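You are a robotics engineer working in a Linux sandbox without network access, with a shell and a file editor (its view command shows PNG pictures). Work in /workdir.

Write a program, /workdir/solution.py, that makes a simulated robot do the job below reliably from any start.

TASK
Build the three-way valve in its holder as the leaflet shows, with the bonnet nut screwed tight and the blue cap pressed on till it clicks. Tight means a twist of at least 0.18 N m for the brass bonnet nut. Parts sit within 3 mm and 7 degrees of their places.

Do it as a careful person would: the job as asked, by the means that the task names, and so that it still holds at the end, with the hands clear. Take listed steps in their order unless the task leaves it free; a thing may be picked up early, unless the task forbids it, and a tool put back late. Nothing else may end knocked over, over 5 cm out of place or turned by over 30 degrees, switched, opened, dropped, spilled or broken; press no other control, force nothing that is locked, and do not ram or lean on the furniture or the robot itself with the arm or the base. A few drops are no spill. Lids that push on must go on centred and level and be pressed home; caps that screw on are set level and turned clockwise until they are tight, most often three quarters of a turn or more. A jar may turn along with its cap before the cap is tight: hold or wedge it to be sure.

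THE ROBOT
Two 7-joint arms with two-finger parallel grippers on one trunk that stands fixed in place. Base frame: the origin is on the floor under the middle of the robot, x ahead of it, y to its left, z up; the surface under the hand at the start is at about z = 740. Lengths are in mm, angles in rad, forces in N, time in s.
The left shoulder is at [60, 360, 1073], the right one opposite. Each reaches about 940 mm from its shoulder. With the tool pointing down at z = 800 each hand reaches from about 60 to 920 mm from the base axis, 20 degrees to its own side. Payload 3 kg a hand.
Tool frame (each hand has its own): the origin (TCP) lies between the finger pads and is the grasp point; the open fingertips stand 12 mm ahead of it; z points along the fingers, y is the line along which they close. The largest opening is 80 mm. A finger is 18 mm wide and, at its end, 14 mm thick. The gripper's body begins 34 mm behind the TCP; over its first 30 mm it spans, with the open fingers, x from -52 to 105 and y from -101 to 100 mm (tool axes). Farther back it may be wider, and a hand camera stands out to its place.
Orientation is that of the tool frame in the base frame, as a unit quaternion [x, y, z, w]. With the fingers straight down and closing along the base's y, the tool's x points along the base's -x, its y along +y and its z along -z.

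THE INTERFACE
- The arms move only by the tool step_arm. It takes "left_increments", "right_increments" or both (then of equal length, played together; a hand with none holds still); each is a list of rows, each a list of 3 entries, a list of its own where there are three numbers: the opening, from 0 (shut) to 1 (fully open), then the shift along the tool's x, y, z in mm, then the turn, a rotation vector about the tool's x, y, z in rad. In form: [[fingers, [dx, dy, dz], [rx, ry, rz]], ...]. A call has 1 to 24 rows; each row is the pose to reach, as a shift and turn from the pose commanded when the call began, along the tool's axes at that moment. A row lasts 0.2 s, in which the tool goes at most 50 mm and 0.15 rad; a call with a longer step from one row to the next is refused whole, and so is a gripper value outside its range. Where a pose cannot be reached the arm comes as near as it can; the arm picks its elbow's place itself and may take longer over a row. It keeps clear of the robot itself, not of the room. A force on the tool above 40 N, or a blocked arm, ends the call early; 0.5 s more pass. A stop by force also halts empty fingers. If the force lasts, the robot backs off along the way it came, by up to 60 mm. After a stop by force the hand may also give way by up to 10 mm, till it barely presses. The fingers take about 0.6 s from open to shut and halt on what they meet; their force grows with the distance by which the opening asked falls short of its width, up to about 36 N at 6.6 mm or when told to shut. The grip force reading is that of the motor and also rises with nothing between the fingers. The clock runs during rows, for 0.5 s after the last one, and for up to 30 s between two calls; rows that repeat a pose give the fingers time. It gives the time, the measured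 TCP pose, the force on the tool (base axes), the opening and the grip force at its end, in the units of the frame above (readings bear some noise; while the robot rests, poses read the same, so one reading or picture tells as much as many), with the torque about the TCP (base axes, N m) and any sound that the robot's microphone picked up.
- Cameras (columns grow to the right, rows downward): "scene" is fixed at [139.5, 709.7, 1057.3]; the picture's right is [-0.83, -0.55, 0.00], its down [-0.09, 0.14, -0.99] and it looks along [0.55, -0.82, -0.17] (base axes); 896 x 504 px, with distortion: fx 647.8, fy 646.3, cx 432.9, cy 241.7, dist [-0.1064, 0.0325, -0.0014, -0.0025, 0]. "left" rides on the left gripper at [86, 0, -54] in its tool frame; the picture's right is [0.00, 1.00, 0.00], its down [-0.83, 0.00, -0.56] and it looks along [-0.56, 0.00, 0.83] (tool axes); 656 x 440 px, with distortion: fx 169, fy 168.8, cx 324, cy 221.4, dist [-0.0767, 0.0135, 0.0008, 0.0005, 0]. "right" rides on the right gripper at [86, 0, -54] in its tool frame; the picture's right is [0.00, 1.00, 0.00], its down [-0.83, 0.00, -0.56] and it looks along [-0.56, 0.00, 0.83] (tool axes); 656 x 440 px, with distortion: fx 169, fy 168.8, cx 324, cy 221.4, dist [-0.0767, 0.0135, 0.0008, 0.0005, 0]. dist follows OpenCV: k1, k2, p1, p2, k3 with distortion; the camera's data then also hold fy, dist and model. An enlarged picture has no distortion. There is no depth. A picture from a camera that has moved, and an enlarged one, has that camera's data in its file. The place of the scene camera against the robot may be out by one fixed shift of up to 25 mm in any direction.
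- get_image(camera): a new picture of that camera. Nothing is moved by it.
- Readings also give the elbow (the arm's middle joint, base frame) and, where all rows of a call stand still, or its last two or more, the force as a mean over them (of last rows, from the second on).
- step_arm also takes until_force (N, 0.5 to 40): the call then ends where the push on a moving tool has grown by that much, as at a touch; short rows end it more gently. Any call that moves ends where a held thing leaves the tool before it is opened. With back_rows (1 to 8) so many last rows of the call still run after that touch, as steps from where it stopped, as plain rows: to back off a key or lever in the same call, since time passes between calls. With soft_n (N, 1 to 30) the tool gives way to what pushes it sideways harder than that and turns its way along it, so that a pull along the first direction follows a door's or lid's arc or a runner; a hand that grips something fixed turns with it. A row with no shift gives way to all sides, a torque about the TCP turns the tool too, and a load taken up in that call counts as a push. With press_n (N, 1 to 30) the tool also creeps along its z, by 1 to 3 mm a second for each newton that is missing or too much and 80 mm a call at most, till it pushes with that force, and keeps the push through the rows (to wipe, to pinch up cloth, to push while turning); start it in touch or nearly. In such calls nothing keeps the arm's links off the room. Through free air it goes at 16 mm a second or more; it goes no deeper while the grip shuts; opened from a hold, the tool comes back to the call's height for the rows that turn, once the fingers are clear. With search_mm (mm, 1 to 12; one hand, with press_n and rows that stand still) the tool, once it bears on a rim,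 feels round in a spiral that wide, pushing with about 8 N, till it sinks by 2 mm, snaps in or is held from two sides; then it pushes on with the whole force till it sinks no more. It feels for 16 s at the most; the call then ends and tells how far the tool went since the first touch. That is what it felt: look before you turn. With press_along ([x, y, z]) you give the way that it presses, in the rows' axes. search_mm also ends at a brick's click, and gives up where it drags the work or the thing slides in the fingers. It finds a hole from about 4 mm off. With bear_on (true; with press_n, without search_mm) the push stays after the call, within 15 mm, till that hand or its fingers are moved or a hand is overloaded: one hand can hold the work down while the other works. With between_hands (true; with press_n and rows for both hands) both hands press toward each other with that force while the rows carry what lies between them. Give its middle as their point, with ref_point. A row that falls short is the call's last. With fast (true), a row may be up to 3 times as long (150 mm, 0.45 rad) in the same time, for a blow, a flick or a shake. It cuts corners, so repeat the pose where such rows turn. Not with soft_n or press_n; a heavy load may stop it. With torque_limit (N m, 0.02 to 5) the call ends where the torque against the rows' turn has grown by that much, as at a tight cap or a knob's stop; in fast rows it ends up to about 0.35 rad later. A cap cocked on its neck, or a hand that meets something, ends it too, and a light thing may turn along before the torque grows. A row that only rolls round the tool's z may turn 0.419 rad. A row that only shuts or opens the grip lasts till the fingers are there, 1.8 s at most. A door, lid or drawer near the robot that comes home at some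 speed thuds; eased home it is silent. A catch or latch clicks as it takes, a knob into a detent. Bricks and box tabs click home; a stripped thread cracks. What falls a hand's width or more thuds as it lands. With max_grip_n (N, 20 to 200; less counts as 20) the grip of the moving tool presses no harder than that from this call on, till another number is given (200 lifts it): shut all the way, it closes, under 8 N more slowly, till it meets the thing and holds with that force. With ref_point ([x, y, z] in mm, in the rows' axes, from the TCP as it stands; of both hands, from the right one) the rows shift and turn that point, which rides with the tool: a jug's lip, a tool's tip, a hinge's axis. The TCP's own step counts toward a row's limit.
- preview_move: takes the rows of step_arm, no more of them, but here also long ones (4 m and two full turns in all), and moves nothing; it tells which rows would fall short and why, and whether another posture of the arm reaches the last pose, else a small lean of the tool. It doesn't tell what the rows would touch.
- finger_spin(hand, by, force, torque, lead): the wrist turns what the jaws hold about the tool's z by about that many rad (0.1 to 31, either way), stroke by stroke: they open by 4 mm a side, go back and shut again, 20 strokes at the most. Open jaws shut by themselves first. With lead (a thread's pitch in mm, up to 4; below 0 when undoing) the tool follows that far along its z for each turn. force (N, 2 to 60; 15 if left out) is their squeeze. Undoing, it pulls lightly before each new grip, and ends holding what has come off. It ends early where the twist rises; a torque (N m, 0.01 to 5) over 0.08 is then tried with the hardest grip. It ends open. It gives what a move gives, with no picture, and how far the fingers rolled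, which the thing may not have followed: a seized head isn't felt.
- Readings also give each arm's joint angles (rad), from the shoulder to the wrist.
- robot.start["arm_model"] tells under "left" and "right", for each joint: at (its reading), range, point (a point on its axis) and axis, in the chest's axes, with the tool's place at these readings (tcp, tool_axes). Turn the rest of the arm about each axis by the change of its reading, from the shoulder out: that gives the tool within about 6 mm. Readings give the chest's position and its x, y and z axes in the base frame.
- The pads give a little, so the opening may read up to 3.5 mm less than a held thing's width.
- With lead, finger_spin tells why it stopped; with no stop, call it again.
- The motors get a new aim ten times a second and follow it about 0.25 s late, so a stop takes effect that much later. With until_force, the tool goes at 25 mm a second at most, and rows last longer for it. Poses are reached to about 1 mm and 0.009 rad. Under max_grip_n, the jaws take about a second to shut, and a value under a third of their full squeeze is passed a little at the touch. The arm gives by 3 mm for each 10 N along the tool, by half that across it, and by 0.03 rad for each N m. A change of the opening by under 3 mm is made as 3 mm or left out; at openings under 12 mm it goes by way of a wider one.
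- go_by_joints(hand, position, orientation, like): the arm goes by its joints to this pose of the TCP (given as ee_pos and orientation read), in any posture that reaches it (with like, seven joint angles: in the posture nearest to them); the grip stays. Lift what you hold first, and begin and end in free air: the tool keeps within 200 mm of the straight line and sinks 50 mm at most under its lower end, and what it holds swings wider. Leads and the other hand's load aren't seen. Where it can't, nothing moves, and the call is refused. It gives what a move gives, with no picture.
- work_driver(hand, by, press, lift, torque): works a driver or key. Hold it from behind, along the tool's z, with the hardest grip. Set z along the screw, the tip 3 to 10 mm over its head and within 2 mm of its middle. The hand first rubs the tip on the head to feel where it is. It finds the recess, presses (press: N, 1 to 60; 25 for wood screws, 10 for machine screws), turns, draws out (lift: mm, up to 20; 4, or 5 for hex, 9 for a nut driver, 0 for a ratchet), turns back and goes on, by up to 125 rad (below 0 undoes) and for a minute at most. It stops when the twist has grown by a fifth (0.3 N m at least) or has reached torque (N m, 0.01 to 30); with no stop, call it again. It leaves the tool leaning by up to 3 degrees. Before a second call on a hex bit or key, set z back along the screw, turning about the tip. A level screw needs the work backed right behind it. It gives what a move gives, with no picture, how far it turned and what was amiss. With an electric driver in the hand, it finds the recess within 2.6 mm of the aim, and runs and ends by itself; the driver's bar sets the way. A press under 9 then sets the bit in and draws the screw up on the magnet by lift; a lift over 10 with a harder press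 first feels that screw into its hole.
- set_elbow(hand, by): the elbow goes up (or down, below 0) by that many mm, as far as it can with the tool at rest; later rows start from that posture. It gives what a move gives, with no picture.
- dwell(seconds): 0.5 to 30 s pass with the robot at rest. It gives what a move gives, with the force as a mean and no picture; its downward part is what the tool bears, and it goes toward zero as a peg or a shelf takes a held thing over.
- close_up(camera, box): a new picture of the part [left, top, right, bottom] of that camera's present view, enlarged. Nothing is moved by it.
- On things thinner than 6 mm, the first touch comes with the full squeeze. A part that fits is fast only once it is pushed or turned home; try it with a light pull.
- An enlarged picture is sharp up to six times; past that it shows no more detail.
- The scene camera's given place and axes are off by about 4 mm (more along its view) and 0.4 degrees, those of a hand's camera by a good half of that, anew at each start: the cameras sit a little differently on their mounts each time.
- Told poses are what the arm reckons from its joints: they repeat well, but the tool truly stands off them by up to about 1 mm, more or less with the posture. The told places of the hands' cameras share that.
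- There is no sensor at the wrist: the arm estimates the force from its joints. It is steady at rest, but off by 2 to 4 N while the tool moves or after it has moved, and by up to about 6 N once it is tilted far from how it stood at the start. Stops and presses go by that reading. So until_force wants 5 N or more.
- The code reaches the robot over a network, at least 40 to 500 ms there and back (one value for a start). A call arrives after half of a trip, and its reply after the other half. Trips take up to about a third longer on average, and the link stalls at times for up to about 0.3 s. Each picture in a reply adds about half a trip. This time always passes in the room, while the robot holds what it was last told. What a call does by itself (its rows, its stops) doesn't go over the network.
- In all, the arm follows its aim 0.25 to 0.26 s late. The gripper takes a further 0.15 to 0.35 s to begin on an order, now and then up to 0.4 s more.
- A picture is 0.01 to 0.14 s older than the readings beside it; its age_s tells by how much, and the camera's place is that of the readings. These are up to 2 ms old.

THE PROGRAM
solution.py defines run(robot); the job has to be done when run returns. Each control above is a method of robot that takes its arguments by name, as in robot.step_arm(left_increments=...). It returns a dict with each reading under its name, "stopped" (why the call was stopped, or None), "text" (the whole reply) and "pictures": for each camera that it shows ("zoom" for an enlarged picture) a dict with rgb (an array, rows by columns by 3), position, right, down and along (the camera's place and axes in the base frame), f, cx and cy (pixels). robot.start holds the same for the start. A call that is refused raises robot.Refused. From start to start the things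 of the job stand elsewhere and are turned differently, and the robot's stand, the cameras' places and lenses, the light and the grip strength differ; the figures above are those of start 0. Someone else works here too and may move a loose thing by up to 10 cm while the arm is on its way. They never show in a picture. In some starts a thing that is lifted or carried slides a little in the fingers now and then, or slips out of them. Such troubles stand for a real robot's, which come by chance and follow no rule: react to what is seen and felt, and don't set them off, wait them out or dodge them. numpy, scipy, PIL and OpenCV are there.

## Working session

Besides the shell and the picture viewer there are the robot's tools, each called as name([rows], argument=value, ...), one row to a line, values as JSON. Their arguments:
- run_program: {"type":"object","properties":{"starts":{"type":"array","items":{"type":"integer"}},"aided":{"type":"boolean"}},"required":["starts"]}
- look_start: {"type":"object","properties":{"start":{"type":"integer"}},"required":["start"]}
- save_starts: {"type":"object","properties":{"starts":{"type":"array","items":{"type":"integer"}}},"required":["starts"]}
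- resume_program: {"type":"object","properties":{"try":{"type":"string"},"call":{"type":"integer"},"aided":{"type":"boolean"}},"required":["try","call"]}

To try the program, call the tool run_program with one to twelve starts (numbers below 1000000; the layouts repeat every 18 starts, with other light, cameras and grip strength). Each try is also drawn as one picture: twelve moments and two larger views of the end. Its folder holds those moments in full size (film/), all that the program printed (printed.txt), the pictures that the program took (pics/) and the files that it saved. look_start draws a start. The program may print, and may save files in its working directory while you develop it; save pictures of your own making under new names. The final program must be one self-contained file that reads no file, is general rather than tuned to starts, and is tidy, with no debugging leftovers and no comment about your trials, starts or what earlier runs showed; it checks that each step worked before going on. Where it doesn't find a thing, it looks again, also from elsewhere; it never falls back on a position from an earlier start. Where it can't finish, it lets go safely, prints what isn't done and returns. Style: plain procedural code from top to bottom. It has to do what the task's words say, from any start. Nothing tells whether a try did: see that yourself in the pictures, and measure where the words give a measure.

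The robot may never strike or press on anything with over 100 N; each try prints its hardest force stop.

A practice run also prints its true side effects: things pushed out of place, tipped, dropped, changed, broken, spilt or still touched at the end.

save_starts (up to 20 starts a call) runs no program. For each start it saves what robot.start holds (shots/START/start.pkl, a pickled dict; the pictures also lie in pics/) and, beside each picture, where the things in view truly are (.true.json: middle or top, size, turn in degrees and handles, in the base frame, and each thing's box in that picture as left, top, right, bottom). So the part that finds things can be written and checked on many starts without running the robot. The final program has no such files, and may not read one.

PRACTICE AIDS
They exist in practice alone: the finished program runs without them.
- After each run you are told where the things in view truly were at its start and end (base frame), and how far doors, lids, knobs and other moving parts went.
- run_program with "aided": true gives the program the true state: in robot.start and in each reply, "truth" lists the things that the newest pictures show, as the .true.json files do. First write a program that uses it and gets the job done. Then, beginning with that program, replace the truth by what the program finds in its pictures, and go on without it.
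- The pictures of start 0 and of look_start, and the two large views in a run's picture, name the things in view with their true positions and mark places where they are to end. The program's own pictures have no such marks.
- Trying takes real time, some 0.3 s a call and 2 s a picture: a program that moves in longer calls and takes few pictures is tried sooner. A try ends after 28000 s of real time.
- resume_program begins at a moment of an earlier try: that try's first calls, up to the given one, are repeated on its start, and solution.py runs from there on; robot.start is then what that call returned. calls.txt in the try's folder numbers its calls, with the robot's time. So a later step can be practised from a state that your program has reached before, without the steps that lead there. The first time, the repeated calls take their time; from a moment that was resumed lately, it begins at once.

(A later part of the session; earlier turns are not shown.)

```bash
cd /workdir && sed -n 900,1330p solution.py
```

```text
    return np.vstack([np.stack(np.meshgrid(*axes), -1).reshape(-1, 3) for axes in ranges])


def loaded_points(rig, hand):
    """The points of a hand as it is now, and of what it holds."""
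    points = hand_points(max(rig["opening"][hand], width(rig, hand)))
    if rig["held"][hand] is None:
        return points
    name, held = rig["held"][hand]
    return np.vstack([points, carry(held, OUTLINES[name])])


def with_wrist(hand, pose, points):
    """A hand's points at a pose, and points under the wrist, which comes low when the hand is tilted."""
    discs = ((carry(pose, [0, 0, -170]), 50, 45), (shoulder(hand) + wrist(hand, pose), 90, 62))
    return np.vstack([carry(pose, points)] + [centre + grid(6, r, r) - [0, 0, drop] for centre, r, drop in discs])


def margins(heights):
    """The obstacles grown by more and more, each with the margin that this gives."""
    return [(margin, ndimage.maximum_filter(heights, 2 * int(margin / CELL) + 1)) for margin in (2, 6, 12, 20)]


def clearance(grown, points):
    """By about how many mm these points keep off the obstacles. Beside the map there may be a wall."""
    cells, kept = cells_under(points), 0
    for margin, heights in grown if np.abs(points[:, 1]).max() < MAP_Y.max() else []:
        below = heights[cells]
        if (points[:, 2] - TABLE < below + np.where(below > 0, 3 + margin / 4, 0.3)).any():
            break
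        kept = margin
    return kept


def within_reach(hand, pose):
    """The pose, drawn toward the shoulder if it lies too far out."""
    inward = -unit(wrist(hand, pose) * [1, 1, 0])
    return shifted(pose, 1.1 * max(stretch(hand, pose) - REACH, 0) * inward)


def travel(rig, hand, target):
    """Goes to a pose through free air, over whatever is in the way. A load is carried low."""
    start = rig["aim"][hand]
    poses = [within_reach(hand, pose) for pose in [start] + path(hand, start, target, 25)]
    along = np.linspace(0, np.linalg.norm((target - start)[:2, 3]), len(poses))
    loaded = rig["held"][hand] is not None
    least = 28 if loaded or along[-1] < 130 else 100
    floor = TABLE + np.maximum(ndimage.maximum_filter(obstacles(rig), 17) + 12, least)
    points = loaded_points(rig, hand)
    heights = np.array([pose[2, 3] for pose in poses])
    needed = heights + [(floor[cells_under(spots)] - spots[:, 2]).max()
                        for spots in (with_wrist(hand, pose, points) for pose in poses)]
    if loaded:
        heights[1:-1] = heights.min()
    heights = (np.maximum(heights, needed) - 1.5 * np.abs(along - along[:, None])).max(1)
    move(rig, hand, *map(at_height, poses, heights), target)


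def go_high(rig, hand, position):
    """Takes a hand to a place high over the table and stands its elbow upright, from where it drifts in working."""
    travel(rig, hand, tool_pose(position, 0))
    if drift(rig, hand) > 0.2:
        swing = -SIDE[hand] * bearing(hand, rig["aim"][hand])
        like = [swing, (position[0] - 560) / 300, 0, rig["reading"][hand + "_joint angles"][3], 0, 1, swing]
        rig["reading"] = rig["robot"].go_by_joints(hand=hand, position=[float(value) for value in position],
                                                   orientation=[0, 1, 0, 0], like=[float(angle) for angle in like])
        rig["aim"][hand] = shifted(measured(rig, hand), rig["offset"][hand])


def step_back(rig, hand):
    go_high(rig, hand, (640, 300 * SIDE[hand], 1000))


def park(rig, hand):
    if rig["aim"][hand][2, 3] < 980:
        step_back(rig, hand)
    if np.linalg.norm(rig["aim"][hand][:3, 3] - PARKING[hand]) > 20:
        go_high(rig, hand, PARKING[hand])
    return True


def take_turn(rig, hand):
    """Gets the other arm out of the way, and this one into a good posture."""
    park(rig, other(hand))
    if drift(rig, hand) > 0.6:
        step_back(rig, hand)


def free_pose(rig, hand, poses):
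    """The first of these poses that a hand reaches with room to spare, or None."""
    grown, points = margins(obstacles(rig)), loaded_points(rig, hand)
    return next((pose for pose in poses
                 if reachable(hand, pose) and clearance(grown, with_wrist(hand, pose, points)) >= 12), None)


def grasp_poses(name, pose, slide):
    """Ways to grip a part as it rests: the tool's pose, the part's pose in the hand, its width there and a skew.

    A bar that is gripped askew turns square to the jaws as they close. With slide (mm), the pads grip off their middle.
    """
    grips = [(point, heading_of(pose[:, axis]) + angle, size, skew) for point, axis, size in BARS[name]
             for angle in (0, np.pi) for skew in SKEWS if abs(pose[2, axis]) < 0.8 and pose[2, 2] < 0.8]
    if abs(pose[2, 2]) >= 0.8:
        height, turns = GRIPS[name]
        grips += [((0, 0, height), heading_of(pose[:, 0]) + np.radians(angle), size, 0) for angle, size in turns]
    for tilt in TILTS:
        lowest = ground_of(name, pose) + 12 * np.cos(tilt) + 9 * abs(np.sin(tilt)) + 0.9
        for point, yaw, size, skew in grips:
            grasps = [tool_pose(carry(pose, point), yaw + angle, tilt) @ pose_of([slide, 0, -8]) for angle in (0, skew)]
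            square, grasp = [at_height(grasp, max(grasp[2, 3], lowest)) for grasp in grasps]
            yield grasp, np.linalg.inv(square) @ pose, size, skew


def drawn_back(pose, by=30):
    return pose @ pose_of([0, 0, -by])


def fouls(name, pose, grasp, opening):
    """Whether the open hand would meet a part on its way to a grasp."""
    points = np.vstack([carry(drawn_back(grasp, by), hand_points(opening)) for by in range(0, 31, 6)])
    return inside(placed(MODELS[name], pose), points, -2.0).any()


def best_grip(rig, name, grasps, drawback):
    """The cheapest of these grasps that a hand reaches and has room for, or None."""
    pose, options = rig["poses"][name], []
    for grasp, held, size, skew in grasps:
        for hand in HANDS:
            if reachable(hand, grasp) and reachable(hand, drawn_back(grasp)):
                grip = {"hand": hand, "grasp": grasp, "held": held, "size": size}
                strain = abs(wrap(tool_yaw(grasp) - bearing(hand, grasp))) + max(stretch(hand, grasp) - 660, 0) / 15
                span = (size + 18 * abs(np.sin(skew))) / np.cos(skew)
                options.append((drawback(grip) + strain + 14 * abs(skew), grip, span))
    level = ground_of(name, pose) - TABLE
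    over = obstacles(rig, name) - level
    grown = margins(over * (over > 3.5))
    best, best_cost = None, np.inf
    for base, grip, span in sorted(options, key=lambda option: option[0]):
        for spare in (22, 11) if base + 3 < best_cost else ():
            opening = min(span + spare, 80)
            room = clearance(grown, with_wrist(grip["hand"], grip["grasp"], hand_points(opening)) - [0, 0, level])
            cost = base + 60 / max(room, 1) + (22 - spare) / 4
            if room and cost < best_cost and not fouls(name, pose, grip["grasp"], opening):
                best, best_cost = dict(grip, opening=opening), cost
    return best


def choose_grip(rig, name, drawback):
    """The best way to grip a part, or None. drawback(grip) tells how badly a grip serves later on."""
    grasps = [grasp_poses(name, rig["poses"][name], slide) for slide in (0, 4.5, -4.5)]
    return best_grip(rig, name, grasps[0], drawback) or best_grip(rig, name, [*grasps[1], *grasps[2]], drawback)


def resting_ways(name, held):
    """Tool poses that have a held part on the ground at the origin, each after a cost: the least for upright."""
    tools = np.array([tool_pose((0, 0, 0), 0, tilt) for tilt in RESTING_TILTS])
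    feet, hands = ((tools[:, 2, :3] @ points.T).min(1) for points in (carry(held, OUTLINES[name]), hand_points(20)))
    ways = []
    for tool, foot, gap in zip(tools, feet, np.maximum(feet - hands, 0)):
        lean = np.degrees(lean_of(tool @ held))
        cost = lean + (5 if name == "stem" else 1.3) * abs(wrap(lean, 90)) + gap + 100 * max(gap - 10, 0)
        ways.append((cost, shifted(tool, -middle(name, tool @ held) * [1, 1, 0] - [0, 0, foot - gap])))
    return sorted(ways, key=lambda way: way[0])


def out_of_hand(rig, name, spots):
    """By how much each of these spots lies out of easy reach for the hands that get to a part's seat."""
    seat = shifted(seat_of(rig, name), [0, 0, GRIPS[name][0] + 8])
    hands = [hand for hand in HANDS if reachable(hand, tool_pose(seat[:3, 3], 0))]
    return np.min([np.maximum(np.linalg.norm(spots - shoulder(hand)[:2], axis=1) - 760,
                              330 - np.linalg.norm(spots - PARKING[other(hand)][:2], axis=1))
                   for hand in hands or HANDS], 0)


def resting_goals(rig, hand):
    """Tool poses that leave a held part at rest on a free spot; those first that leave it most nearly upright."""
    name, held = rig["held"][hand]
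    now, heights = rig["aim"][hand], obstacles(rig)
    room = np.minimum(ndimage.distance_transform_edt((heights == 0) & rig["table"]) * CELL - LOOKS[name][1],
                      0.5 * ndimage.distance_transform_edt(heights < 40) * CELL)[::10, ::10].ravel()
    spots = MAP_CELLS[::10, ::10, :2].reshape(-1, 2)
    outward = spots - shoulder(hand)[:2]
    distance = np.linalg.norm(outward, axis=1)
    for _, tool in resting_ways(name, held):
        rising = (tool @ held)[2, 2]
        if rising > 0.7:
            off = np.maximum(np.abs(distance - 580) - 180, out_of_hand(rig, name, spots))
        else:
            off = np.abs(distance - 470) - 70
        cost = np.linalg.norm(spots - now[:2, 3], axis=1) + 12 * np.maximum(65 - room, 0) + 20 * np.maximum(off, 0)
        for spot in [spot for spot in np.argsort(cost)[:300] if room[spot] > 25]:
            if -0.95 < rising < 0.7:
                yaws = [heading_of(outward[spot]) - heading_of((tool @ held)[:, 2])]
            else:
                yaws = tool_yaw(now) + np.radians([0, 30, -30, 60, -60, 120, -120, 180])
            for yaw in yaws:
                yield upright(*spots[spot], TABLE, yaw) @ tool


# ---------------------------------------------------------------- measuring

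def survey(rig, offset):
    """Looks over the whole table with both hands and notes where the things on it are."""
    views = []
    for hand in sorted(HANDS, key=lambda hand: -np.linalg.norm(rig["aim"][hand][:3, 3] - PARKING[hand])):
        take_turn(rig, hand)
        for x, z in ((750, 1030), (480, 1000)):
            go_high(rig, hand, (x - abs(offset), (210 + offset) * SIDE[hand], z))
            views += [picture(rig, hand, box) for box in SURVEY_BOXES]
    rig["bare"] |= bare_table(views)
    rig["furniture"] = furniture_heights(rig["bare"])
    rig["table"] = open_table(rig["bare"], rig["furniture"])
    for name in ["stand"] + loose_parts(rig):
        note(rig, name, None)
    sort_out(rig, views)


def sort_out(rig, views):
    """Notes the things that these views show and that aren't known yet, the clear matches first."""
    fits = {}
    for least in (GOOD_MATCH, FAIR_MATCH):
        for name in [name for name in LOOKS if name not in rig["poses"]]:
            free = (obstacles(rig) == rig["furniture"]) & (rig["mistaken"].get(name, 0) < 2)
            fits[name] = fits[name] if name in fits else search(views, name, free & rig["table"])
            note(rig, name, next((pose for pose, quality in fits[name]
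                                  if quality > least and free[cells_under(middle(name, pose))]), None))


def two_views(rig, hand, hover, point, radius):
    """Views of a point from beside a pose and from that pose, where the hand stays."""
    heading = turn([0, 0, tool_yaw(hover)])
    asides = [shifted(hover, heading @ [x, y, 10]) for x, y in ((75, 0), (40, 60), (40, -60), (0, 70), (0, -70))]
    if rig["held"][hand]:
        asides.sort(key=lambda pose: np.linalg.norm((pose - rig["aim"][hand])[:3, 3]))
    aside = free_pose(rig, hand, asides + [shifted(hover, heading @ shift) for shift in ([-70, 0, 0], [0, 0, 70])])
    views = []
    for pose in [hover] if aside is None else [aside, hover]:
        travel(rig, hand, pose)
        views.append(look_at(rig, hand, point, radius))
    return views


def views_round(rig):
    """Views of the holder from over its four corners."""
    holder, views = rig["poses"]["holder"], []
    hand = "left" if holder[1, 3] > 0 else "right"
    take_turn(rig, hand)
    rig["opening"][hand] = 80.0
    for x, y in ((-60, -45), (60, -45), (60, 45), (-60, 45)):
        eye = carry(holder, [x, y, 215])
        inward = heading_of(holder[:3, 3] - eye)
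        stand = free_pose(rig, hand, [tool_pose(eye, inward + angle) @ pose_of(-np.array(CAMERA_PLACE))
                                      for angle in (0, 0.6, -0.6, 1.1, -1.1)])
        if stand is not None:
            travel(rig, hand, stand)
            views.append(look_at(rig, hand, carry(holder, [0, 0, 25]), 95))
    return views


def cover(views, rig, but):
    """Tells the views what may hide things in them."""
    for name, pose in rig["poses"].items():
        if name not in but and any(np.linalg.norm((pose - rig["poses"][seen])[:2, 3]) < 120 for seen in but):
            for view in views:
                view["covers"].append(placed(MODELS[name], pose))


def screen_valve(views, rig):
    """Has the views pass over the holder and what is in it: its plate counts as table and the rest as unseen."""
    names = ["holder"] + rig["built"]
    pieces = [carry(rig["poses"][name], points) for name in names for points in PIECES[name]]
    for view in views:
        base, rest = (cv2.dilate(silhouette(view, some), np.ones((5, 5))) for some in (pieces[:1], pieces[1:]))
        tones(view)[base * coloured(view, PLATE_COLOUR) > 0] = 0
        tones(view)[rest > 0] = np.nan
        view["covers"] += [placed(MODELS[name], rig["poses"][name]) for name in names]


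def search_round(rig, views, name):
    """Notes where a part lies on the holder's plate or close beside it, if it does."""
    screen_valve(views, rig)
    heights = obstacles(rig) + 99 * (rig["mistaken"].get(name, 0) > 1)
    near = cells_near(rig["poses"]["holder"][:3, 3], 125)
    fits = [fit for level in (0, PLATE) for fit in search(views, name, near & (abs(heights - level) < 4), level)]
    pose, quality = max(fits, key=lambda fit: fit[1] + 0.03 * fit[0][2, 2], default=(None, 0))
    note(rig, name, pose if quality > FAIR_MATCH else None)


def examine(views, name, pose):
    """The pose of a part that was last seen at about this one, and the quality of the match."""
    ground = TABLE + PLATE * (ground_of(name, pose) > TABLE + PLATE / 2)
    point, radius, fits = np.append(middle(name, pose)[:2], ground), LOOKS[name][1], []
    for tumble in sorted(UPRIGHT + TUMBLES[name], key=lambda tumble: abs(np.radians(tumble[1]) - lean_of(pose))):
        poses = rest_poses(name, tumble, point)
        groups = [poses[k:k + 9] for k in range(0, 36, 9)] if name == "body" else [poses]
        fits += [match_resting(views, name, group, 5 + radius / 2, 0.6 + radius / 40) for group in groups]
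        if name in KEYED and max(quality for _, quality in fits) > 0.77:
            break
    return max(fits, key=lambda fit: fit[1] + 0.015 * fit[0][2, 2])


def bore_signs(view, pose):
    """For each side of the stem's plug that faces a view: how much less it mirrors the table where a bore would be."""
    eye = carry(np.linalg.inv(pose), view["pose"][:3, 3])
    found = {}
    for side in range(4):
        if abs(wrap(np.arctan2(eye[1], eye[0]) - side * np.pi / 2)) < np.radians(56):
            levels = []
            for heights in ((6.5, 7.8, 9.2, 10.5), (15, 16, 17, 18)):
                points = [[9.6 * np.cos(a), 9.6 * np.sin(a), z] for z in heights
                          for a in side * np.pi / 2 + np.array([-0.25, -0.12, 0, 0.12, 0.25])]
                levels.append(sample(tones(view), project(view, carry(pose, points)))[:, 0].mean())
            found[side] = float(levels[1] - levels[0])
    return found


def turn_stem_right(rig, hand):
    """Walks round the standing stem till its one blank side is known, and notes the pose accordingly."""
    pose, signs = rig["poses"]["stem"], {}
    yaws = yaw_of(pose) + np.pi / 4 + np.arange(4) * np.pi / 2
    first = np.abs(wrap(yaws - bearing(hand, pose_of(pose[:3, 3])))).argmin()
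    for yaw in yaws[(first + np.array([0, 2, 1, 3])) % 4]:
        stand = free_pose(rig, hand, [tool_pose(carry(upright(*pose[:3, 3], yaw), [-back, 0, z]), yaw)
                                      for z in (105, 150) for back in (45, 15, -15)])
        if stand is not None:
            travel(rig, hand, stand)
            view = look_at(rig, hand, carry(pose, [0, 0, 30]), 40)
            seen, _ = refine([view], MODELS["stem"], pose, [1, 1, 0.1, 0, 0, 0], 1.5)
            for side, sign in bore_signs(view, seen).items():
                signs.setdefault(side, []).append(sign)
        means = {side: np.mean(values) for side, values in signs.items()}
        blank = [side for side in range(4) if means.get(side, 0) < 0.1]
        if len(blank) == 1:
            break
    else:
        if len(means) < 4:
            raise Trouble("the stem's bores can't be seen")
        blank = [min(means, key=means.get)]
    note(rig, "stem", pose @ upright(0, 0, 0, (blank[0] - 1) * np.pi / 2))


def measure_held(rig, hand, name, held):
    """A part's pose in the hand, which it may have slid from."""
    view = look_at(rig, hand, middle(name, rig["aim"][hand] @ held), 1.2 * max(LOOKS[name][1], HEIGHTS[name] / 2) + 12)
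    view = dict(view, pose=rig["mount"][hand], covers=[finger_model(view["width"])])
    spin = 0.1 * bool(LOOKS[name][0])
    same, same_share = refine([view], MODELS[name], held, [1, 1, 0.15, 0.004, 0.004, spin], 1.5)
    tipped = [pose_of(axes=turn([0, angle, 0])) @ held for angle in np.radians(np.arange(-24, 25, 4))]
    start = best_match([view], MODELS[name], tipped, grid(0.7, 9, 0, 9), 0.5)
    slid, slid_share = refine([view], MODELS[name], start, [3, 0.5, 3, 0.01, 0.1, spin], 1.5)
    return (slid, slid_share) if slid_share > same_share + 0.1 else (same, same_share)


def built_model(rig):
    """The holder and all that is in it, in the holder's frame."""
    back = np.linalg.inv(rig["poses"]["holder"])
    return sum((placed(MODELS[name], back @ rig["poses"][name]) for name in rig["built"]), MODELS["holder"])


def measure_valve(rig, views):
    """Notes where these views have the holder and what is in it."""
    old = rig["poses"]["holder"]
    model = built_model(rig)
    start = best_match(views, model, [old], grid(0.8, 4, 4), 0.8)
    level = upright(*start[:2, 3], TABLE, yaw_of(old))
    new, share = refine(views, model, start, [9, 9, 0.5, 0.001, 0.001, 0.03], 1.8, level)
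    if share < 0.3:
        raise Trouble("the holder isn't seen as it should be")
    for name in ["holder"] + rig["built"]:
        note(rig, name, new @ np.linalg.inv(old) @ rig["poses"][name])


def measure_built(rig, views, name):
    """Notes where a part that is in the holder stands within its play."""
    views = [dict(view, covers=list(view["covers"])) for view in views]
    cover(views, rig, [name])
    lean = 0.008 * (name == "stem")
    pose, share = refine(views, MODELS[name], rig["poses"][name], [0.5, 0.5, 0.2, lean, lean, 0.06], 1.5)
    if share > 0.25:
        note(rig, name, pose)


def seat_of(rig, name):
    """Where a part belongs."""
    holder = rig["poses"]["holder"]
    x, y, _ = carry(rig["poses"][(["holder"] + rig["built"][:2])[-1]], [0, 0, 55])
    return upright(x, y, holder[2, 3] + SEATS[name], yaw_of(holder))


def find_on_valve(rig, views, name, expected):
    """Where on the valve's axis a part is, or None. Less proof is asked where it is expected."""
    seat = seat_of(rig, name)
    note(rig, name, seat)
    views = [dict(view, covers=list(view["covers"])) for view in views]
    cover(views, rig, [name])
    note(rig, name, None)
    proof = {"packing": 0.65, "gland": 0.6, "cap": 0.6}.get(name, 0.5)
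    turns = np.outer(np.radians(np.arange(-30, 31, 10) if name in ("nut", "handle") else [0]), [0, 0, 1])
    leans = [0.35 * turn([0, 0, k * np.pi / 4])[0] for k in range(8) if name == "cap"]
    fits = []
    for rise in np.arange(0, 126 - SEATS[name] if name not in ("body", "stem") else 36, 6.0):
        poses = [seat @ pose_of([0, 0, rise], turn(vector)) for vector in [*turns, *leans]]
        start = best_match(views, MODELS[name], poses, grid(0.7, 1.5, 1.5, 3), 0.6)
        give = 0.02 + lean_of(start) / 4
        fits.append(refine(views, MODELS[name], start, [0.6, 0.6, 2, give, give, 0.1 * bool(LOOKS[name][0])], 1.5))
        if fits[0][1] > proof + 0.05:
            break
    pose, share = max(fits, key=lambda fit: fit[1])
    return pose if share > proof - 0.15 * expected else None


# ---------------------------------------------------------------- handling parts

def loose_parts(rig):
    return [name for name in ORDER if name not in rig["built"]]


def on_valve(rig, name):
    """Whether a part was last seen on the valve's axis, upright or cocked."""
    pose = rig["poses"].get(name)
    return pose is not None and lean_of(pose) < 0.6 and np.linalg.norm((pose - seat_of(rig, name))[:2, 3]) < 6


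def by_the_holder(rig, point, distance):
    return "holder" in rig["poses"] and np.linalg.norm(point[:2] - rig["poses"]["holder"][:2, 3]) < distance


def find(rig, name):
    """Looks for a thing whose place isn't known: on the valve, round it and on the table, from new places each time."""
    for offset in (0, -60, 70):
        nearby = any(by_the_holder(rig, aim[:3, 3], np.inf if offset else 200) for aim in rig["aim"].values())
```

```bash
cd /workdir && sed -n 1330,1760p solution.py
```

```text
        nearby = any(by_the_holder(rig, aim[:3, 3], np.inf if offset else 200) for aim in rig["aim"].values())
        if name not in rig["poses"] and nearby and name == loose_parts(rig)[0]:
            look_at_valve(rig, name, expected=False)
        if name not in rig["poses"] and nearby:
            search_round(rig, views_round(rig), name)
        if name not in rig["poses"]:
            survey(rig, offset)
    if name not in rig["poses"]:
        raise Lost(f"the {name} isn't found")
    return True


def setting_poses(rig, name, held, near):
    """The tool poses that hold a part in its seat, those first that are turned least from the pose near."""
    seat = seat_of(rig, name)
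    if name in KEYED:
        turns = [0, np.pi] if name == "handle" else [0]
    else:
        headings = [0, np.pi] if name == "cap" else np.radians(np.arange(0, 360, 30))
        turns = np.array(headings) - tool_yaw(np.linalg.inv(held))
    poses = [seat @ upright(0, 0, 0, angle) @ np.linalg.inv(held) for angle in turns]
    return sorted(poses, key=lambda pose: abs(wrap(tool_yaw(pose) - tool_yaw(near))))


def serves(rig, name, grip):
    """Whether a part that is taken in this grip can go straight to its seat."""
    held = grip["held"]
    if held[2, 2] > -0.998 or lean_of(rig["poses"][name]) > 0.3 or grip["size"] != GRIPS[name][1][0][1]:
        return False
    return any(reachable(grip["hand"], goal) for goal in setting_poses(rig, name, held, grip["grasp"]))


def plan(rig, name, like=None):
    """The grip for a part: one that takes it to its seat if there is one, else one for setting it down better.

    With like, only grips close to that one count.
    """
    def drawback(grip):
        grasp, held = grip["grasp"], grip["held"]
        if like and (grip["hand"] != like["hand"] or angle_between(grasp, like["grasp"]) > 0.25):
            return np.inf
        if lean_of(rig["poses"][name]) > 0.3:
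            return 0.5 * resting_ways(name, held)[0][0]
        awkward = 8 * abs(held[1, 0]) * (name == "handle") + 5 * (grip["size"] != GRIPS[name][1][0][1])
        awkward += 4 * np.arccos(min(-grasp[2, 2], 1)) + 2 * (held[0, 2] > 0.1)
        return awkward + 40 * (not serves(rig, name, grip))

    return choose_grip(rig, name, drawback)


def approach(rig, name):
    """Brings a hand over a part and measures the part from there. Returns the grip for taking it."""
    for _ in range(5):
        pose, grip = rig["poses"][name], plan(rig, name)
        if grip is None:
            break
        hand, grasp, direct = grip["hand"], grip["grasp"], serves(rig, name, grip)
        take_turn(rig, hand)
        rig["opening"][hand] = 80.0
        lowest = at_height(drawn_back(grasp), max(grasp[2, 3] + 45, top_of(name, pose) + 35))
        hover = free_pose(rig, hand, [shifted(lowest, [0, 0, rise]) for rise in (0, 25, 50, 75)])
        views = two_views(rig, hand, lowest if hover is None else hover, middle(name, pose),
                          max(LOOKS[name][1], HEIGHTS[name] / 2) + 30)
        if by_the_holder(rig, middle(name, pose), 120):
            screen_valve(views, rig)
        seen, quality = examine(views, name, pose)
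        doubted = np.any(rig["mistaken"].get(name, 0) * cells_near(middle(name, pose), 5))
        if quality < (FAIR_MATCH if doubted else GOOD_MATCH):
            break
        if name == "stem" and rig["stem known"]:
            seen = seen @ upright(0, 0, 0, np.pi / 2 * np.round(wrap(yaw_of(pose) - yaw_of(seen)) / (np.pi / 2)))
        note(rig, name, seen)
        if name == "stem" and direct and lean_of(seen) < 0.1 and not rig["stem known"]:
            turn_stem_right(rig, hand)
            rig["stem known"] = True
            continue
        grip = plan(rig, name, grip)
        if grip and serves(rig, name, grip) == direct and abs(lean_of(seen) - lean_of(pose)) < 0.4:
            return grip
    rig["mistaken"][name] = rig["mistaken"].get(name, 0) + cells_near(middle(name, rig["poses"][name]), 25)
    note(rig, name, None)
    raise Trouble(f"the {name} can't be seen or got at where it was thought to be")


def take(rig, name, grip):
    """Grips a part from above."""
    pose, hand, grasp = rig["poses"][name], grip["hand"], grip["grasp"]
    rig["opening"][hand] = grip["opening"]
    move(rig, hand, at_height(drawn_back(grasp), rig["aim"][hand][2, 3]), settle=4)
    raise_elbow(rig, hand)
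    note(rig, name, None)
    if not feel(rig, hand, drawn_back(grasp), drawn_back(grasp, 4), force=7, step=4):
        feel(rig, hand, grasp, force=7, step=1.1)
    if rig["aim"][hand][2, 3] > grasp[2, 3] + 2:
        raise Trouble(f"the fingers met something on their way to the {name}")
    set_opening(rig, hand, 0)
    if not 0.8 * grip["size"] - 1 < width(rig, hand) < 1.12 * grip["size"] + 1:
        set_opening(rig, hand, grip["opening"])
        raise Trouble(f"the fingers didn't close on the {name}")
    held = np.linalg.inv(look_at(rig, hand, middle(name, pose), 45)["tool"]) @ grasp @ grip["held"]
    held[1, 3] = grip["held"][1, 3]
    rig["held"][hand] = name, held
    rig["mistaken"].pop(name, None)


def still_held(rig, hand):
    """Measures the part in a hand anew."""
    name, held = rig["held"][hand]
    held, _ = measure_held(rig, hand, name, held)
    rig["held"][hand] = name, held
    return held


def lift(rig, hand, by):
    move(rig, hand, shifted(rig["aim"][hand], [0, 0, by]), step=15, settle=0)


def let_go(rig, hand):
    """Opens the fingers a little and draws the hand up."""
    rig["held"][hand] = None
    set_opening(rig, hand, min(width(rig, hand) + 12, 80))
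    lift(rig, hand, 55)


def resting_place(rig, hand):
    """The tool pose for putting down the part that a hand holds."""
    grown, points = margins(obstacles(rig)), hand_points(width(rig, hand) + 12)
    for goal in resting_goals(rig, hand):
        if reachable(hand, goal) and clearance(grown, with_wrist(hand, shifted(goal, [0, 0, 1]), points)) >= 12:
            return goal
    raise Trouble(f"there is no room to put the {rig['held'][hand][0]} down")


def settled(name, pose):
    """How a part will come to rest that is let go at a pose."""
    tumble = min(UPRIGHT + TUMBLES[name], key=lambda tumble: abs(np.radians(tumble[1]) - lean_of(pose)))
    rests = rest_poses(name, tumble, np.append(middle(name, pose)[:2], TABLE))
    return min(rests, key=lambda rest: angle_between(rest, pose) - 9 * rest[:3, 2] @ pose[:3, 2])


def put_down(rig, hand):
    """Sets the part that a hand holds on a free spot of the table, as nearly upright as the wrist allows."""
    name, held = rig["held"][hand][0], still_held(rig, hand)
    goal = resting_place(rig, hand)
    travel(rig, hand, shifted(goal, [0, 0, 28]))
    raise_elbow(rig, hand)
    feel(rig, hand, shifted(goal, [0, 0, -8]), force=5)
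    pose = settled(name, rig["aim"][hand] @ held)
    let_go(rig, hand)
    note(rig, name, pose)
    rig["stem known"] = False


def set_anew(rig, name, grip):
    """Takes a part and puts it down where and how it is handier."""
    take(rig, name, grip)
    lift(rig, grip["hand"], 28)
    put_down(rig, grip["hand"])


def bring_in_reach(rig, name):
    """Sets a part down anew till it stands so that a hand can take it to its seat. Returns that hand's grip."""
    for _ in range(7):
        grip = approach(rig, name)
        if serves(rig, name, grip):
            return grip
        set_anew(rig, name, grip)
    raise Trouble(f"the {name} can't be taken so that it reaches its seat")


# ---------------------------------------------------------------- building

def valve_top(rig):
    """The height of the highest point of what is built so far."""
    return TABLE + max([45] + [SEATS[name] + HEIGHTS[name] for name in rig["built"]])


def carry_to_valve(rig, hand, name):
    """Brings the held part over its seat. Returns the tool pose that would have it in the seat."""
    goals = [goal for goal in setting_poses(rig, name, rig["held"][hand][1], rig["aim"][hand]) if reachable(hand, goal)]
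    if not goals:
        raise Trouble(f"the {name} sits so in the hand that it can't reach its seat")
    rise = valve_top(rig) + 24 - seat_of(rig, name)[2, 3]
    views = two_views(rig, hand, shifted(goals[0], [0, 0, rise]), rig["poses"]["holder"][:3, 3] + [0, 0, 55], 80)
    for view in views:
        view["covers"].append(placed(MODELS[name], view["tool"] @ rig["held"][hand][1]))
    measure_valve(rig, views)
    if name != "body":
        measure_built(rig, views, "body" if name == "stem" else "stem")
    return setting_poses(rig, name, still_held(rig, hand), goals[0])[0]


def rocking(rig, pose, angle):
    """Poses that turn to both sides about the valve's axis, resting there, and come back."""
    axis = pose_of(seat_of(rig, "handle")[:3, 3])
    shares = [0.5, 1, 1, 1, 0.5, 0, -0.5, -1, -1, -1, -0.5, 0, 0, 0]
    return [axis @ upright(0, 0, 0, share * angle) @ np.linalg.inv(axis) @ pose for share in shares]


def circling(pose, radius):
    """Poses that wind outward round a pose and come back."""
    shares = np.r_[np.linspace(0.3, 1, 19), 0.6, 0.2, 0, 0, 0]
    return [shifted(pose, share * radius * turn([0, 0, 0.9 * k])[0]) for k, share in enumerate(shares)]


def lower(rig, hand, name, goal):
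    """Lowers the held part onto its seat. Tells by how much it stays short of where the hand can take it."""
    end = goal[2, 3] + {"packing": 8, "nut": 5.5, "cap": 1.2}.get(name, 0)
    feel(rig, hand, at_height(goal, end - 6), force=9)
    if rig["aim"][hand][2, 3] - end > 2.5:
        play(rig, hand, circling(at_height(goal, rig["aim"][hand][2, 3]), 2.0), press_n=6)
    if rig["aim"][hand][2, 3] - end > 2.5 and name == "handle":
        play(rig, hand, rocking(rig, rig["aim"][hand], 0.28), press_n=7)
    if rig["aim"][hand][2, 3] - end > 2.5:
        play(rig, hand, [rig["aim"][hand]] * 4, press_n=9, search_mm=3)
    return rig["aim"][hand][2, 3] - end


def screw_nut(rig, hand):
    """Turns the nut down till it has withstood the twist twice running."""
    rig["held"][hand] = None
    stops, place = 0, carry(seat_of(rig, "nut"), [0, 0, GRIPS["nut"][0] + 9.5])
    for _ in range(5):
        reading = rig["reading"] = rig["robot"].finger_spin(hand=hand, by=12, force=20, torque=NUT_TWIST, lead=1.5)
        rig["aim"][hand] = shifted(measured(rig, hand), rig["offset"][hand])
        stops = stops + 1 if "rose to the torque" in reading["text"] else 0
        set_opening(rig, hand, 48)
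        if stops == 2 or feel(rig, hand, pose_of(place, rig["aim"][hand][:3, :3]), force=12):
            break
    return stops == 2


def make_fast(rig, hand, name, goal):
    """Tightens the nut, squares the stem by the handle or clicks the cap on, and lets go of the part."""
    if name == "nut":
        rig["tight"] = screw_nut(rig, hand)
    if name == "handle":
        play(rig, hand, rocking(rig, pose_of(rig["aim"][hand][:3, 3], goal[:3, :3]), HANDLE_PLAY))
    if name == "cap" and "snap" not in rig["heard"]:
        feel(rig, hand, shifted(goal, [0, 0, -10]), force=18, step=1.2)
    let_go(rig, hand)


def set_in(rig, name):
    """Takes a part from the table to its seat."""
    grip = bring_in_reach(rig, name)
    hand = grip["hand"]
    take(rig, name, grip)
    lift(rig, hand, 28)
    for _ in range(3):
        goal = carry_to_valve(rig, hand, name)
        entry = shifted(goal, [0, 0, valve_top(rig) - seat_of(rig, name)[2, 3]])
        move(rig, hand, shifted(entry, [0, 0, 6]), step=8, settle=0)
        short = lower(rig, hand, name, goal)
        if short < 3 or name not in ("body", "stem") and rig["aim"][hand][2, 3] < entry[2, 3] - 5:
            return make_fast(rig, hand, name, goal)
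        lift(rig, hand, entry[2, 3] + 24 - rig["aim"][hand][2, 3])
    raise Trouble(f"the {name} doesn't go into its seat")


def valve_stand(rig, name, height):
    """The nearest hand and a pose for it on the valve's axis, with the fingers across the run."""
    seat = seat_of(rig, name)
    poses = [tool_pose([*seat[:2, 3], height], yaw_of(seat) + angle) for angle in (0, np.pi)]
    stands = [(np.linalg.norm((aim - pose)[:3, 3]) + 50 * angle_between(aim, pose), hand, pose)
              for hand, aim in rig["aim"].items() for pose in poses if reachable(hand, pose)]
    if not stands:
        raise Trouble("no hand reaches the valve")
    return min(stands, key=lambda stand: stand[0])[1:]


def press_home(rig, name):
    """Presses on the cap with the shut fingertips, or on the packing with them astride the stem."""
    hand, pressing = valve_stand(rig, name, top_of(name, rig["poses"][name]) + 12)
    take_turn(rig, hand)
    rig["opening"][hand] = 0.0 if name == "cap" else 12.0
    over = at_height(pressing, max(valve_top(rig), pressing[2, 3]) + 30)
    travel(rig, hand, over)
    feel(rig, hand, shifted(pressing, [0, 0, -16]), force=26 if name == "cap" else 10)
    move(rig, hand, over, step=15, settle=0)


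def reseat(rig, name):
    """Grips a part that is on the valve but not home, and works it into its seat."""
    pose = rig["poses"][name]
    grip = choose_grip(rig, name, lambda grip: 0 if serves(rig, name, grip) else np.inf)
    if grip is None:
        raise Trouble(f"no hand can get at the {name} on the valve")
    hand, grasp = grip["hand"], grip["grasp"]
    take_turn(rig, hand)
    travel(rig, hand, at_height(grasp, max(valve_top(rig), grasp[2, 3]) + 35))
    take(rig, name, grip)
    goal = setting_poses(rig, name, rig["held"][hand][1], grasp)[0]
    if name in KEYED:
        square = turn([0, 0, wrap(yaw_of(rig["poses"]["holder"]) - yaw_of(pose), LOOKS[name][0])])
        goal[:3, :3] = square @ grasp[:3, :3]
    else:
        goal[:3, :3] = grasp[:3, :3]
    lower(rig, hand, name, goal)
    make_fast(rig, hand, name, goal)


def look_at_valve(rig, name, expected=True):
    """Notes where a part is on the valve, if it is there."""
    holder = rig["poses"]["holder"]
    top = max(valve_top(rig), TABLE + SEATS[name] + HEIGHTS[name]) + 32
    hand = min(HANDS, key=lambda hand: np.linalg.norm((rig["aim"][hand] - holder)[:2, 3]))
    take_turn(rig, hand)
    rig["opening"][hand] = 80.0
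    stand = free_pose(rig, hand, [tool_pose([*holder[:2, 3], top + rise], yaw)
                                  for rise in (0, 40) for yaw in (tool_yaw(rig["aim"][hand]), 0)])
    if stand is None:
        raise Trouble("there is no room to look at the valve")
    views = two_views(rig, hand, stand, holder[:3, 3] + [0, 0, 62], 72)
    measure_valve(rig, views)
    note(rig, name, find_on_valve(rig, views, name, expected))


def is_home(rig, name):
    """Whether a part was seen in its seat, turned the right way, and is fast if it has to be."""
    if not on_valve(rig, name):
        return False
    pose, holder = rig["poses"][name], rig["poses"]["holder"]
    turned = abs(wrap(yaw_of(pose) - yaw_of(holder), np.pi)) if name in KEYED else 0
    fast = {"nut": rig["tight"], "cap": "snap" in rig["heard"]}.get(name, True)
    return abs(pose[2, 3] - seat_of(rig, name)[2, 3]) < 2.5 and turned < np.radians(4) and fast


def install(rig, name):
    """Does the next step toward having a part in its seat. Tells whether it sits there."""
    find(rig, name)
    if is_home(rig, name):
        return True
    if not on_valve(rig, name):
        set_in(rig, name)
    elif name in ("packing", "cap"):
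        press_home(rig, name)
    else:
        reseat(rig, name)
    look_at_valve(rig, name)
    return is_home(rig, name)


def fetch(rig, name):
    """Brings a part nearer if it stands out of easy reach, while the valve isn't yet in the arm's way."""
    find(rig, name)
    grip = plan(rig, name)
    if grip and not serves(rig, name, grip):
        set_anew(rig, name, approach(rig, name))
    return True


def free_hands(rig):
    """Puts down what a hand still holds after a mishap."""
    for hand in HANDS:
        if rig["held"][hand]:
            put_down(rig, hand)


def persist(rig, step, subject, attempts):
    """Repeats a step for a thing or a hand till it tells of success."""
    for _ in range(attempts):
        try:
            free_hands(rig)
            if step(rig, subject):
                return True
        except (Trouble, rig["robot"].Refused) as trouble:
            print(f"Mishap: {trouble}.")
            rig["stem known"] = False
            if isinstance(trouble, Lost) or rig["bumps"] > 2:
                break
    return False


def get_ready(rig, hand):
    """Calibrates a hand's camera, over other backgrounds if need be."""
    for y in (210, 280, 150):
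        go_high(rig, hand, (480, y * SIDE[hand], 1000))
        if calibrate(rig, hand):
            return True
    return False


def build(rig):
    """Does the job. Returns what kept it from being finished, or None."""
    for hand in HANDS:
        if not persist(rig, get_ready, hand, 2):
            return f"the {hand} camera could not be calibrated"
    if not persist(rig, find, "holder", 2):
        return "the holder was not found"
    for name in ORDER[1:]:
        persist(rig, fetch, name, 3)
    for name in ORDER:
        if not persist(rig, install, name, 9):
            return f"the {name} could not be put in"
        note(rig, name, at_height(rig["poses"][name], seat_of(rig, name)[2, 3]))
        rig["built"].append(name)
    return None


def new_rig(robot):
    """All that the program knows of the robot and the table, as it stands at the beginning."""
    rig = {
        "robot": robot,
        "reading": robot.start,                         # the newest reply
        "heard": "",                                    # all sounds so far
        "bumps": 0,                                     # how often an arm has met something
        "mount": dict.fromkeys(HANDS, camera_mount()),  # the camera's pose in the tool frame
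        "offset": dict.fromkeys(HANDS, np.zeros(3)),    # the tool's place by its pictures, less that by its readings
        "opening": dict.fromkeys(HANDS, 80.0),          # the opening asked for
        "held": dict.fromkeys(HANDS),                   # the name of a held part and its pose in the tool frame
        "poses": {},                                    # the things whose places are known
        "heights": {},                                  # their maps of heights
        "mistaken": {},                                 # for a part, a map of how often it was looked for in vain
        "bare": np.zeros(MAP_X.shape, bool),            # the cells seen as bare table
        "table": np.zeros(MAP_X.shape, bool),           # the cells where loose things can be
        "furniture": np.zeros(MAP_X.shape),             # the map of large things' heights
        "built": [],                                    # the parts that are in their seats
        "stem known": False,                            # whether it is known which way the stem's bores face
        "tight": False,                                 # whether the nut has withstood the twist
    }
    rig["aim"] = {hand: measured(rig, hand) for hand in HANDS}
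    return rig


def run(robot):
    rig = new_rig(robot)
    failure = build(rig)
    for hand in HANDS:
        persist(rig, park, hand, 3)
    print(f"Not done: {failure}. Still to go in: {', '.join(loose_parts(rig))}." if failure else "The valve is built.")
```

```bash
cd /workdir && cp solution.py dev/solution_run052.py && grep -n -B2 -A1 "DEBUG" src/*.py | cut -c1-200 | head -230
```

```text
src/30_find.py-153-            span = 18 if name == "stem" and tumble[1] else min(3 + 0.45 * radius, 14)
src/30_find.py-154-            fits.append(match_resting(near, name, rest_poses(name, tumble, point), span, 0.6 + max(radius, span) / 30))
src/30_find.py:155:            if DEBUG and fits[-1][1] < .66 and fits[-1][1] > .5: print('   ', name, tumble, point[:2], fits[-1][0][:3, 3].round(1), round(fits[-1][1], 2))
src/30_find.py-156-            if not tumble[1] and fits[-1][1] > GOOD_MATCH:
--
src/40_robot.py-87-        rig["aim"][hand] = rig["aim"][hand] @ steps[-1]
src/40_robot.py-88-        rig["heard"] += str(reading.get("heard", ""))
src/40_robot.py:89:        if DEBUG: log_move(rig, hand, options)
src/40_robot.py-90-        stopped = reading["stopped"] or ("out of reach" if "out of reach" in reading["text"] else None)
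--
src/40_robot.py-138-    if rig["aim"][hand][2, 2] > -0.95:
src/40_robot.py-139-        rig["reading"] = rig["robot"].set_elbow(hand=hand, by=120)
src/40_robot.py:140:        if DEBUG: print('  elbow', rig['reading'][hand + '_joint angles'], (measured(rig, hand) - rig['aim'][hand])[:3, 3].round(1), extra(rig['reading']))
src/40_robot.py-141-
--
src/40_robot.py-172-            "image": cv2.GaussianBlur(shot["rgb"].astype(np.float32), (0, 0), 0.7),
src/40_robot.py-173-            "tool": tool, "width": width(rig, hand), "covers": [placed(finger_model(width(rig, hand)), tool)]}
src/40_robot.py:174:    if DEBUG: log_view(rig, hand, view, shot)
src/40_robot.py-175-    return view
--
src/40_robot.py-211-                              [8, 6, 4, 3, 2, 2]))
src/40_robot.py-212-    fingers, share = max(fits, key=lambda fit: fit[1])
src/40_robot.py:213:    if DEBUG: print('calib', hand, fingers[:3, 3].round(1), round(share, 2))
src/40_robot.py-214-    rig["mount"][hand] = np.linalg.inv(fingers) @ camera_mount()
--
src/50_plan.py-98-    travel(rig, hand, tool_pose(position, 0))
src/50_plan.py-99-    if drift(rig, hand) > 0.2:
src/50_plan.py:100:        if DEBUG: print('  posture', hand, position, rig['reading'][hand + '_joint angles'])
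src/50_plan.py-101-        swing = -SIDE[hand] * bearing(hand, rig["aim"][hand])
--
src/50_plan.py-104-                                                   orientation=[0, 1, 0, 0], like=[float(angle) for angle in like])
src/50_plan.py-105-        rig["aim"][hand] = shifted(measured(rig, hand), rig["offset"][hand])
src/50_plan.py:106:        if DEBUG: print('       ->', rig['reading'][hand + '_joint angles'])
src/50_plan.py-107-
--
src/60_look.py-26-            note(rig, name, next((pose for pose, quality in fits[name]
src/60_look.py-27-                                  if quality > least and free[cells_under(middle(name, pose))]), None))
src/60_look.py:28:            if DEBUG: rig.setdefault('q', {})[name] = next((q for p, q in fits[name] if p is rig['poses'].get(name)), max([0] + [q for p, q in fits[name]]))
src/60_look.py:29:            if DEBUG and (least < .6 or name in rig['poses'] and lean_of(rig['poses'][name]) > .3): print('survey', name, brief(rig['poses'][name]) if name in rig['poses'] else None,
src/60_look.py-30-
--
src/60_look.py-50-    take_turn(rig, hand)
src/60_look.py-51-    rig["opening"][hand] = 80.0
src/60_look.py:52:    if DEBUG: rig['tag'] = ('round',)
src/60_look.py-53-    for x, y in ((-60, -45), (60, -45), (60, 45), (-60, 45)):
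--
src/60_look.py-88-    fits = [fit for level in (0, PLATE) for fit in search(views, name, near & (abs(heights - level) < 4), level)]
src/60_look.py-89-    pose, quality = max(fits, key=lambda fit: fit[1] + 0.03 * fit[0][2, 2], default=(None, 0))
src/60_look.py:90:    if DEBUG: print('round', name, pose is not None and brief(np.linalg.inv(rig['poses']['holder']) @ pose), round(quality, 2))
src/60_look.py-91-    note(rig, name, pose if quality > FAIR_MATCH else None)
--
src/60_look.py-102-        if name in KEYED and max(quality for _, quality in fits) > 0.77:
src/60_look.py-103-            break
src/60_look.py:104:    if DEBUG: print('  rests', sorted([(round(float(q), 2), round(np.degrees(lean_of(p)))) for p, q in fits])[::-1][:4])
src/60_look.py-105-    return max(fits, key=lambda fit: fit[1] + 0.015 * fit[0][2, 2])
--
src/60_look.py-136-                signs.setdefault(side, []).append(sign)
src/60_look.py-137-        means = {side: np.mean(values) for side, values in signs.items()}
src/60_look.py:138:        if DEBUG: print('  bores', {k: np.round(v, 2).tolist() for k, v in signs.items()})
src/60_look.py-139-        blank = [side for side in range(4) if means.get(side, 0) < 0.1]
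--
src/60_look.py-156-    start = best_match([view], MODELS[name], tipped, grid(0.7, 9, 0, 9), 0.5)
src/60_look.py-157-    slid, slid_share = refine([view], MODELS[name], start, [3, 0.5, 3, 0.01, 0.1, spin], 1.5)
src/60_look.py:158:    if DEBUG: print('  held', name, held[:3, 3].round(1), 'same', same[:3, 3].round(1), round(same_share, 2), 'slid', slid[:3, 3].round(1), np.degrees(Rotation.from_matrix(slid[:3, 
src/60_look.py-159-    return (slid, slid_share) if slid_share > same_share + 0.1 else (same, same_share)
--
src/60_look.py-173-    level = upright(*start[:2, 3], TABLE, yaw_of(old))
src/60_look.py-174-    new, share = refine(views, model, start, [9, 9, 0.5, 0.001, 0.001, 0.03], 1.8, level)
src/60_look.py:175:    if DEBUG: print('  valve', brief(new), round(share, 2))
src/60_look.py-176-    if share < 0.3:
--
src/60_look.py-186-    lean = 0.008 * (name == "stem")
src/60_look.py-187-    pose, share = refine(views, MODELS[name], rig["poses"][name], [0.5, 0.5, 0.2, lean, lean, 0.06], 1.5)
src/60_look.py:188:    if DEBUG: print('  built', name, brief(np.linalg.inv(rig['poses']['holder']) @ pose), round(share, 2))
src/60_look.py-189-    if share > 0.25:
--
src/60_look.py-217-            break
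src/60_look.py-218-    pose, share = max(fits, key=lambda fit: fit[1])
src/60_look.py:219:    if DEBUG: print('  on valve', name, brief(np.linalg.inv(seat) @ pose), [round(f[1], 2) for f in fits])
src/60_look.py-220-    return pose if share > proof - 0.15 * expected else None
--
src/70_task.py-77-        take_turn(rig, hand)
src/70_task.py-78-        rig["opening"][hand] = 80.0
src/70_task.py:79:        if DEBUG: rig['tag'] = (name, 'table')
src/70_task.py-80-        lowest = at_height(drawn_back(grasp), max(grasp[2, 3] + 45, top_of(name, pose) + 35))
--
src/70_task.py-85-            screen_valve(views, rig)
src/70_task.py-86-        seen, quality = examine(views, name, pose)
src/70_task.py:87:        if DEBUG: print('t%.0f' % rig['reading']['t'], name, hand, 'direct' if direct else 'FETCH', 'tilt %.0f' % np.degrees(np.arccos(min(1, -grasp[2, 2]))), 'yaw %.0f' % np.degrees
src/70_task.py-88-        doubted = np.any(rig["mistaken"].get(name, 0) * cells_near(middle(name, pose), 5))
--
src/70_task.py-93-        note(rig, name, seen)
src/70_task.py-94-        if name == "stem" and direct and lean_of(seen) < 0.1 and not rig["stem known"]:
src/70_task.py:95:            if DEBUG: rig['tag'] = (name, 'bores')
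src/70_task.py-96-            turn_stem_right(rig, hand)
--
src/70_task.py-118-    set_opening(rig, hand, 0)
src/70_task.py-119-    if not 0.8 * grip["size"] - 1 < width(rig, hand) < 1.12 * grip["size"] + 1:
src/70_task.py:120:        if DEBUG: print('  WIDTH', name, width(rig, hand), grip['size'])
src/70_task.py-121-        set_opening(rig, hand, grip["opening"])
src/70_task.py-122-        raise Trouble(f"the fingers didn't close on the {name}")
src/70_task.py:123:    if DEBUG: rig['tag'] = (name, 'gripped'); rig['lifted'] = rig['reading']['t'], rig['aim'][hand][:3, 3].copy()
src/70_task.py-124-    held = np.linalg.inv(look_at(rig, hand, middle(name, pose), 45)["tool"]) @ grasp @ grip["held"]
--
src/70_task.py-131-    """Measures the part in a hand anew."""
src/70_task.py-132-    name, held = rig["held"][hand]
src/70_task.py:133:    if DEBUG: rig['tag'] = (name, 'held')
src/70_task.py-134-    held, _ = measure_held(rig, hand, name, held)
--
src/70_task.py-168-    name, held = rig["held"][hand][0], still_held(rig, hand)
src/70_task.py-169-    goal = resting_place(rig, hand)
src/70_task.py:170:    if DEBUG: print('  put down', name, 'tool', goal[:3, 3].round(), 'yaw %.0f' % np.degrees(tool_yaw(goal)), 'tilt %.0f' % np.degrees(np.arccos(min(1, -goal[2, 2]))), 'part', brief
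src/70_task.py-171-    travel(rig, hand, shifted(goal, [0, 0, 28]))
--
src/70_task.py-208-        raise Trouble(f"the {name} sits so in the hand that it can't reach its seat")
src/70_task.py-209-    rise = valve_top(rig) + 24 - seat_of(rig, name)[2, 3]
src/70_task.py:210:    if DEBUG: rig['tag'] = (name, 'valve')
src/70_task.py-211-    views = two_views(rig, hand, shifted(goals[0], [0, 0, rise]), rig["poses"]["holder"][:3, 3] + [0, 0, 55], 80)
--
src/70_task.py-235-    end = goal[2, 3] + {"packing": 8, "nut": 5.5, "cap": 1.2}.get(name, 0)
src/70_task.py-236-    feel(rig, hand, at_height(goal, end - 6), force=9)
src/70_task.py:237:    if DEBUG: print('  lowered', name, 'short %.1f' % (rig["aim"][hand][2, 3] - end), 'off', (rig['aim'][hand] - goal)[:2, 3].round(1))
src/70_task.py-238-    if rig["aim"][hand][2, 3] - end > 2.5:
src/70_task.py-239-        play(rig, hand, circling(at_height(goal, rig["aim"][hand][2, 3]), 2.0), press_n=6)
src/70_task.py:240:        if DEBUG: print('  searched1', name, 'short %.1f' % (rig["aim"][hand][2, 3] - end), 'off', (rig['aim'][hand] - goal)[:2, 3].round(1))
src/70_task.py-241-    if rig["aim"][hand][2, 3] - end > 2.5 and name == "handle":
src/70_task.py-242-        play(rig, hand, rocking(rig, rig["aim"][hand], 0.28), press_n=7)
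src/70_task.py:243:        if DEBUG: print('  rocked', name, 'short %.1f' % (rig["aim"][hand][2, 3] - end), 'off', (rig['aim'][hand] - goal)[:2, 3].round(1))
src/70_task.py-244-    if rig["aim"][hand][2, 3] - end > 2.5:
src/70_task.py-245-        play(rig, hand, [rig["aim"][hand]] * 4, press_n=9, search_mm=3)
src/70_task.py:246:        if DEBUG: print('  searched2', name, 'short %.1f' % (rig["aim"][hand][2, 3] - end), 'off', (rig['aim'][hand] - goal)[:2, 3].round(1))
src/70_task.py-247-    return rig["aim"][hand][2, 3] - end
--
src/70_task.py-255-        reading = rig["reading"] = rig["robot"].finger_spin(hand=hand, by=12, force=20, torque=NUT_TWIST, lead=1.5)
src/70_task.py-256-        rig["aim"][hand] = shifted(measured(rig, hand), rig["offset"][hand])
src/70_task.py:257:        if DEBUG: print('  spin', reading[hand + '_ee_pos'], reading[hand + '_width'], extra(reading))
src/70_task.py-258-        stops = stops + 1 if "rose to the torque" in reading["text"] else 0
--
src/70_task.py-340-    take_turn(rig, hand)
src/70_task.py-341-    rig["opening"][hand] = 80.0
src/70_task.py:342:    if DEBUG: rig['tag'] = (name, 'after')
src/70_task.py-343-    stand = free_pose(rig, hand, [tool_pose([*holder[:2, 3], top + rise], yaw)
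--
src/70_task.py-459-def run(robot):
src/70_task.py-460-    rig = new_rig(robot)
src/70_task.py:461:    if DEBUG: RIG.append(rig)
src/70_task.py-462-    failure = build(rig)
```

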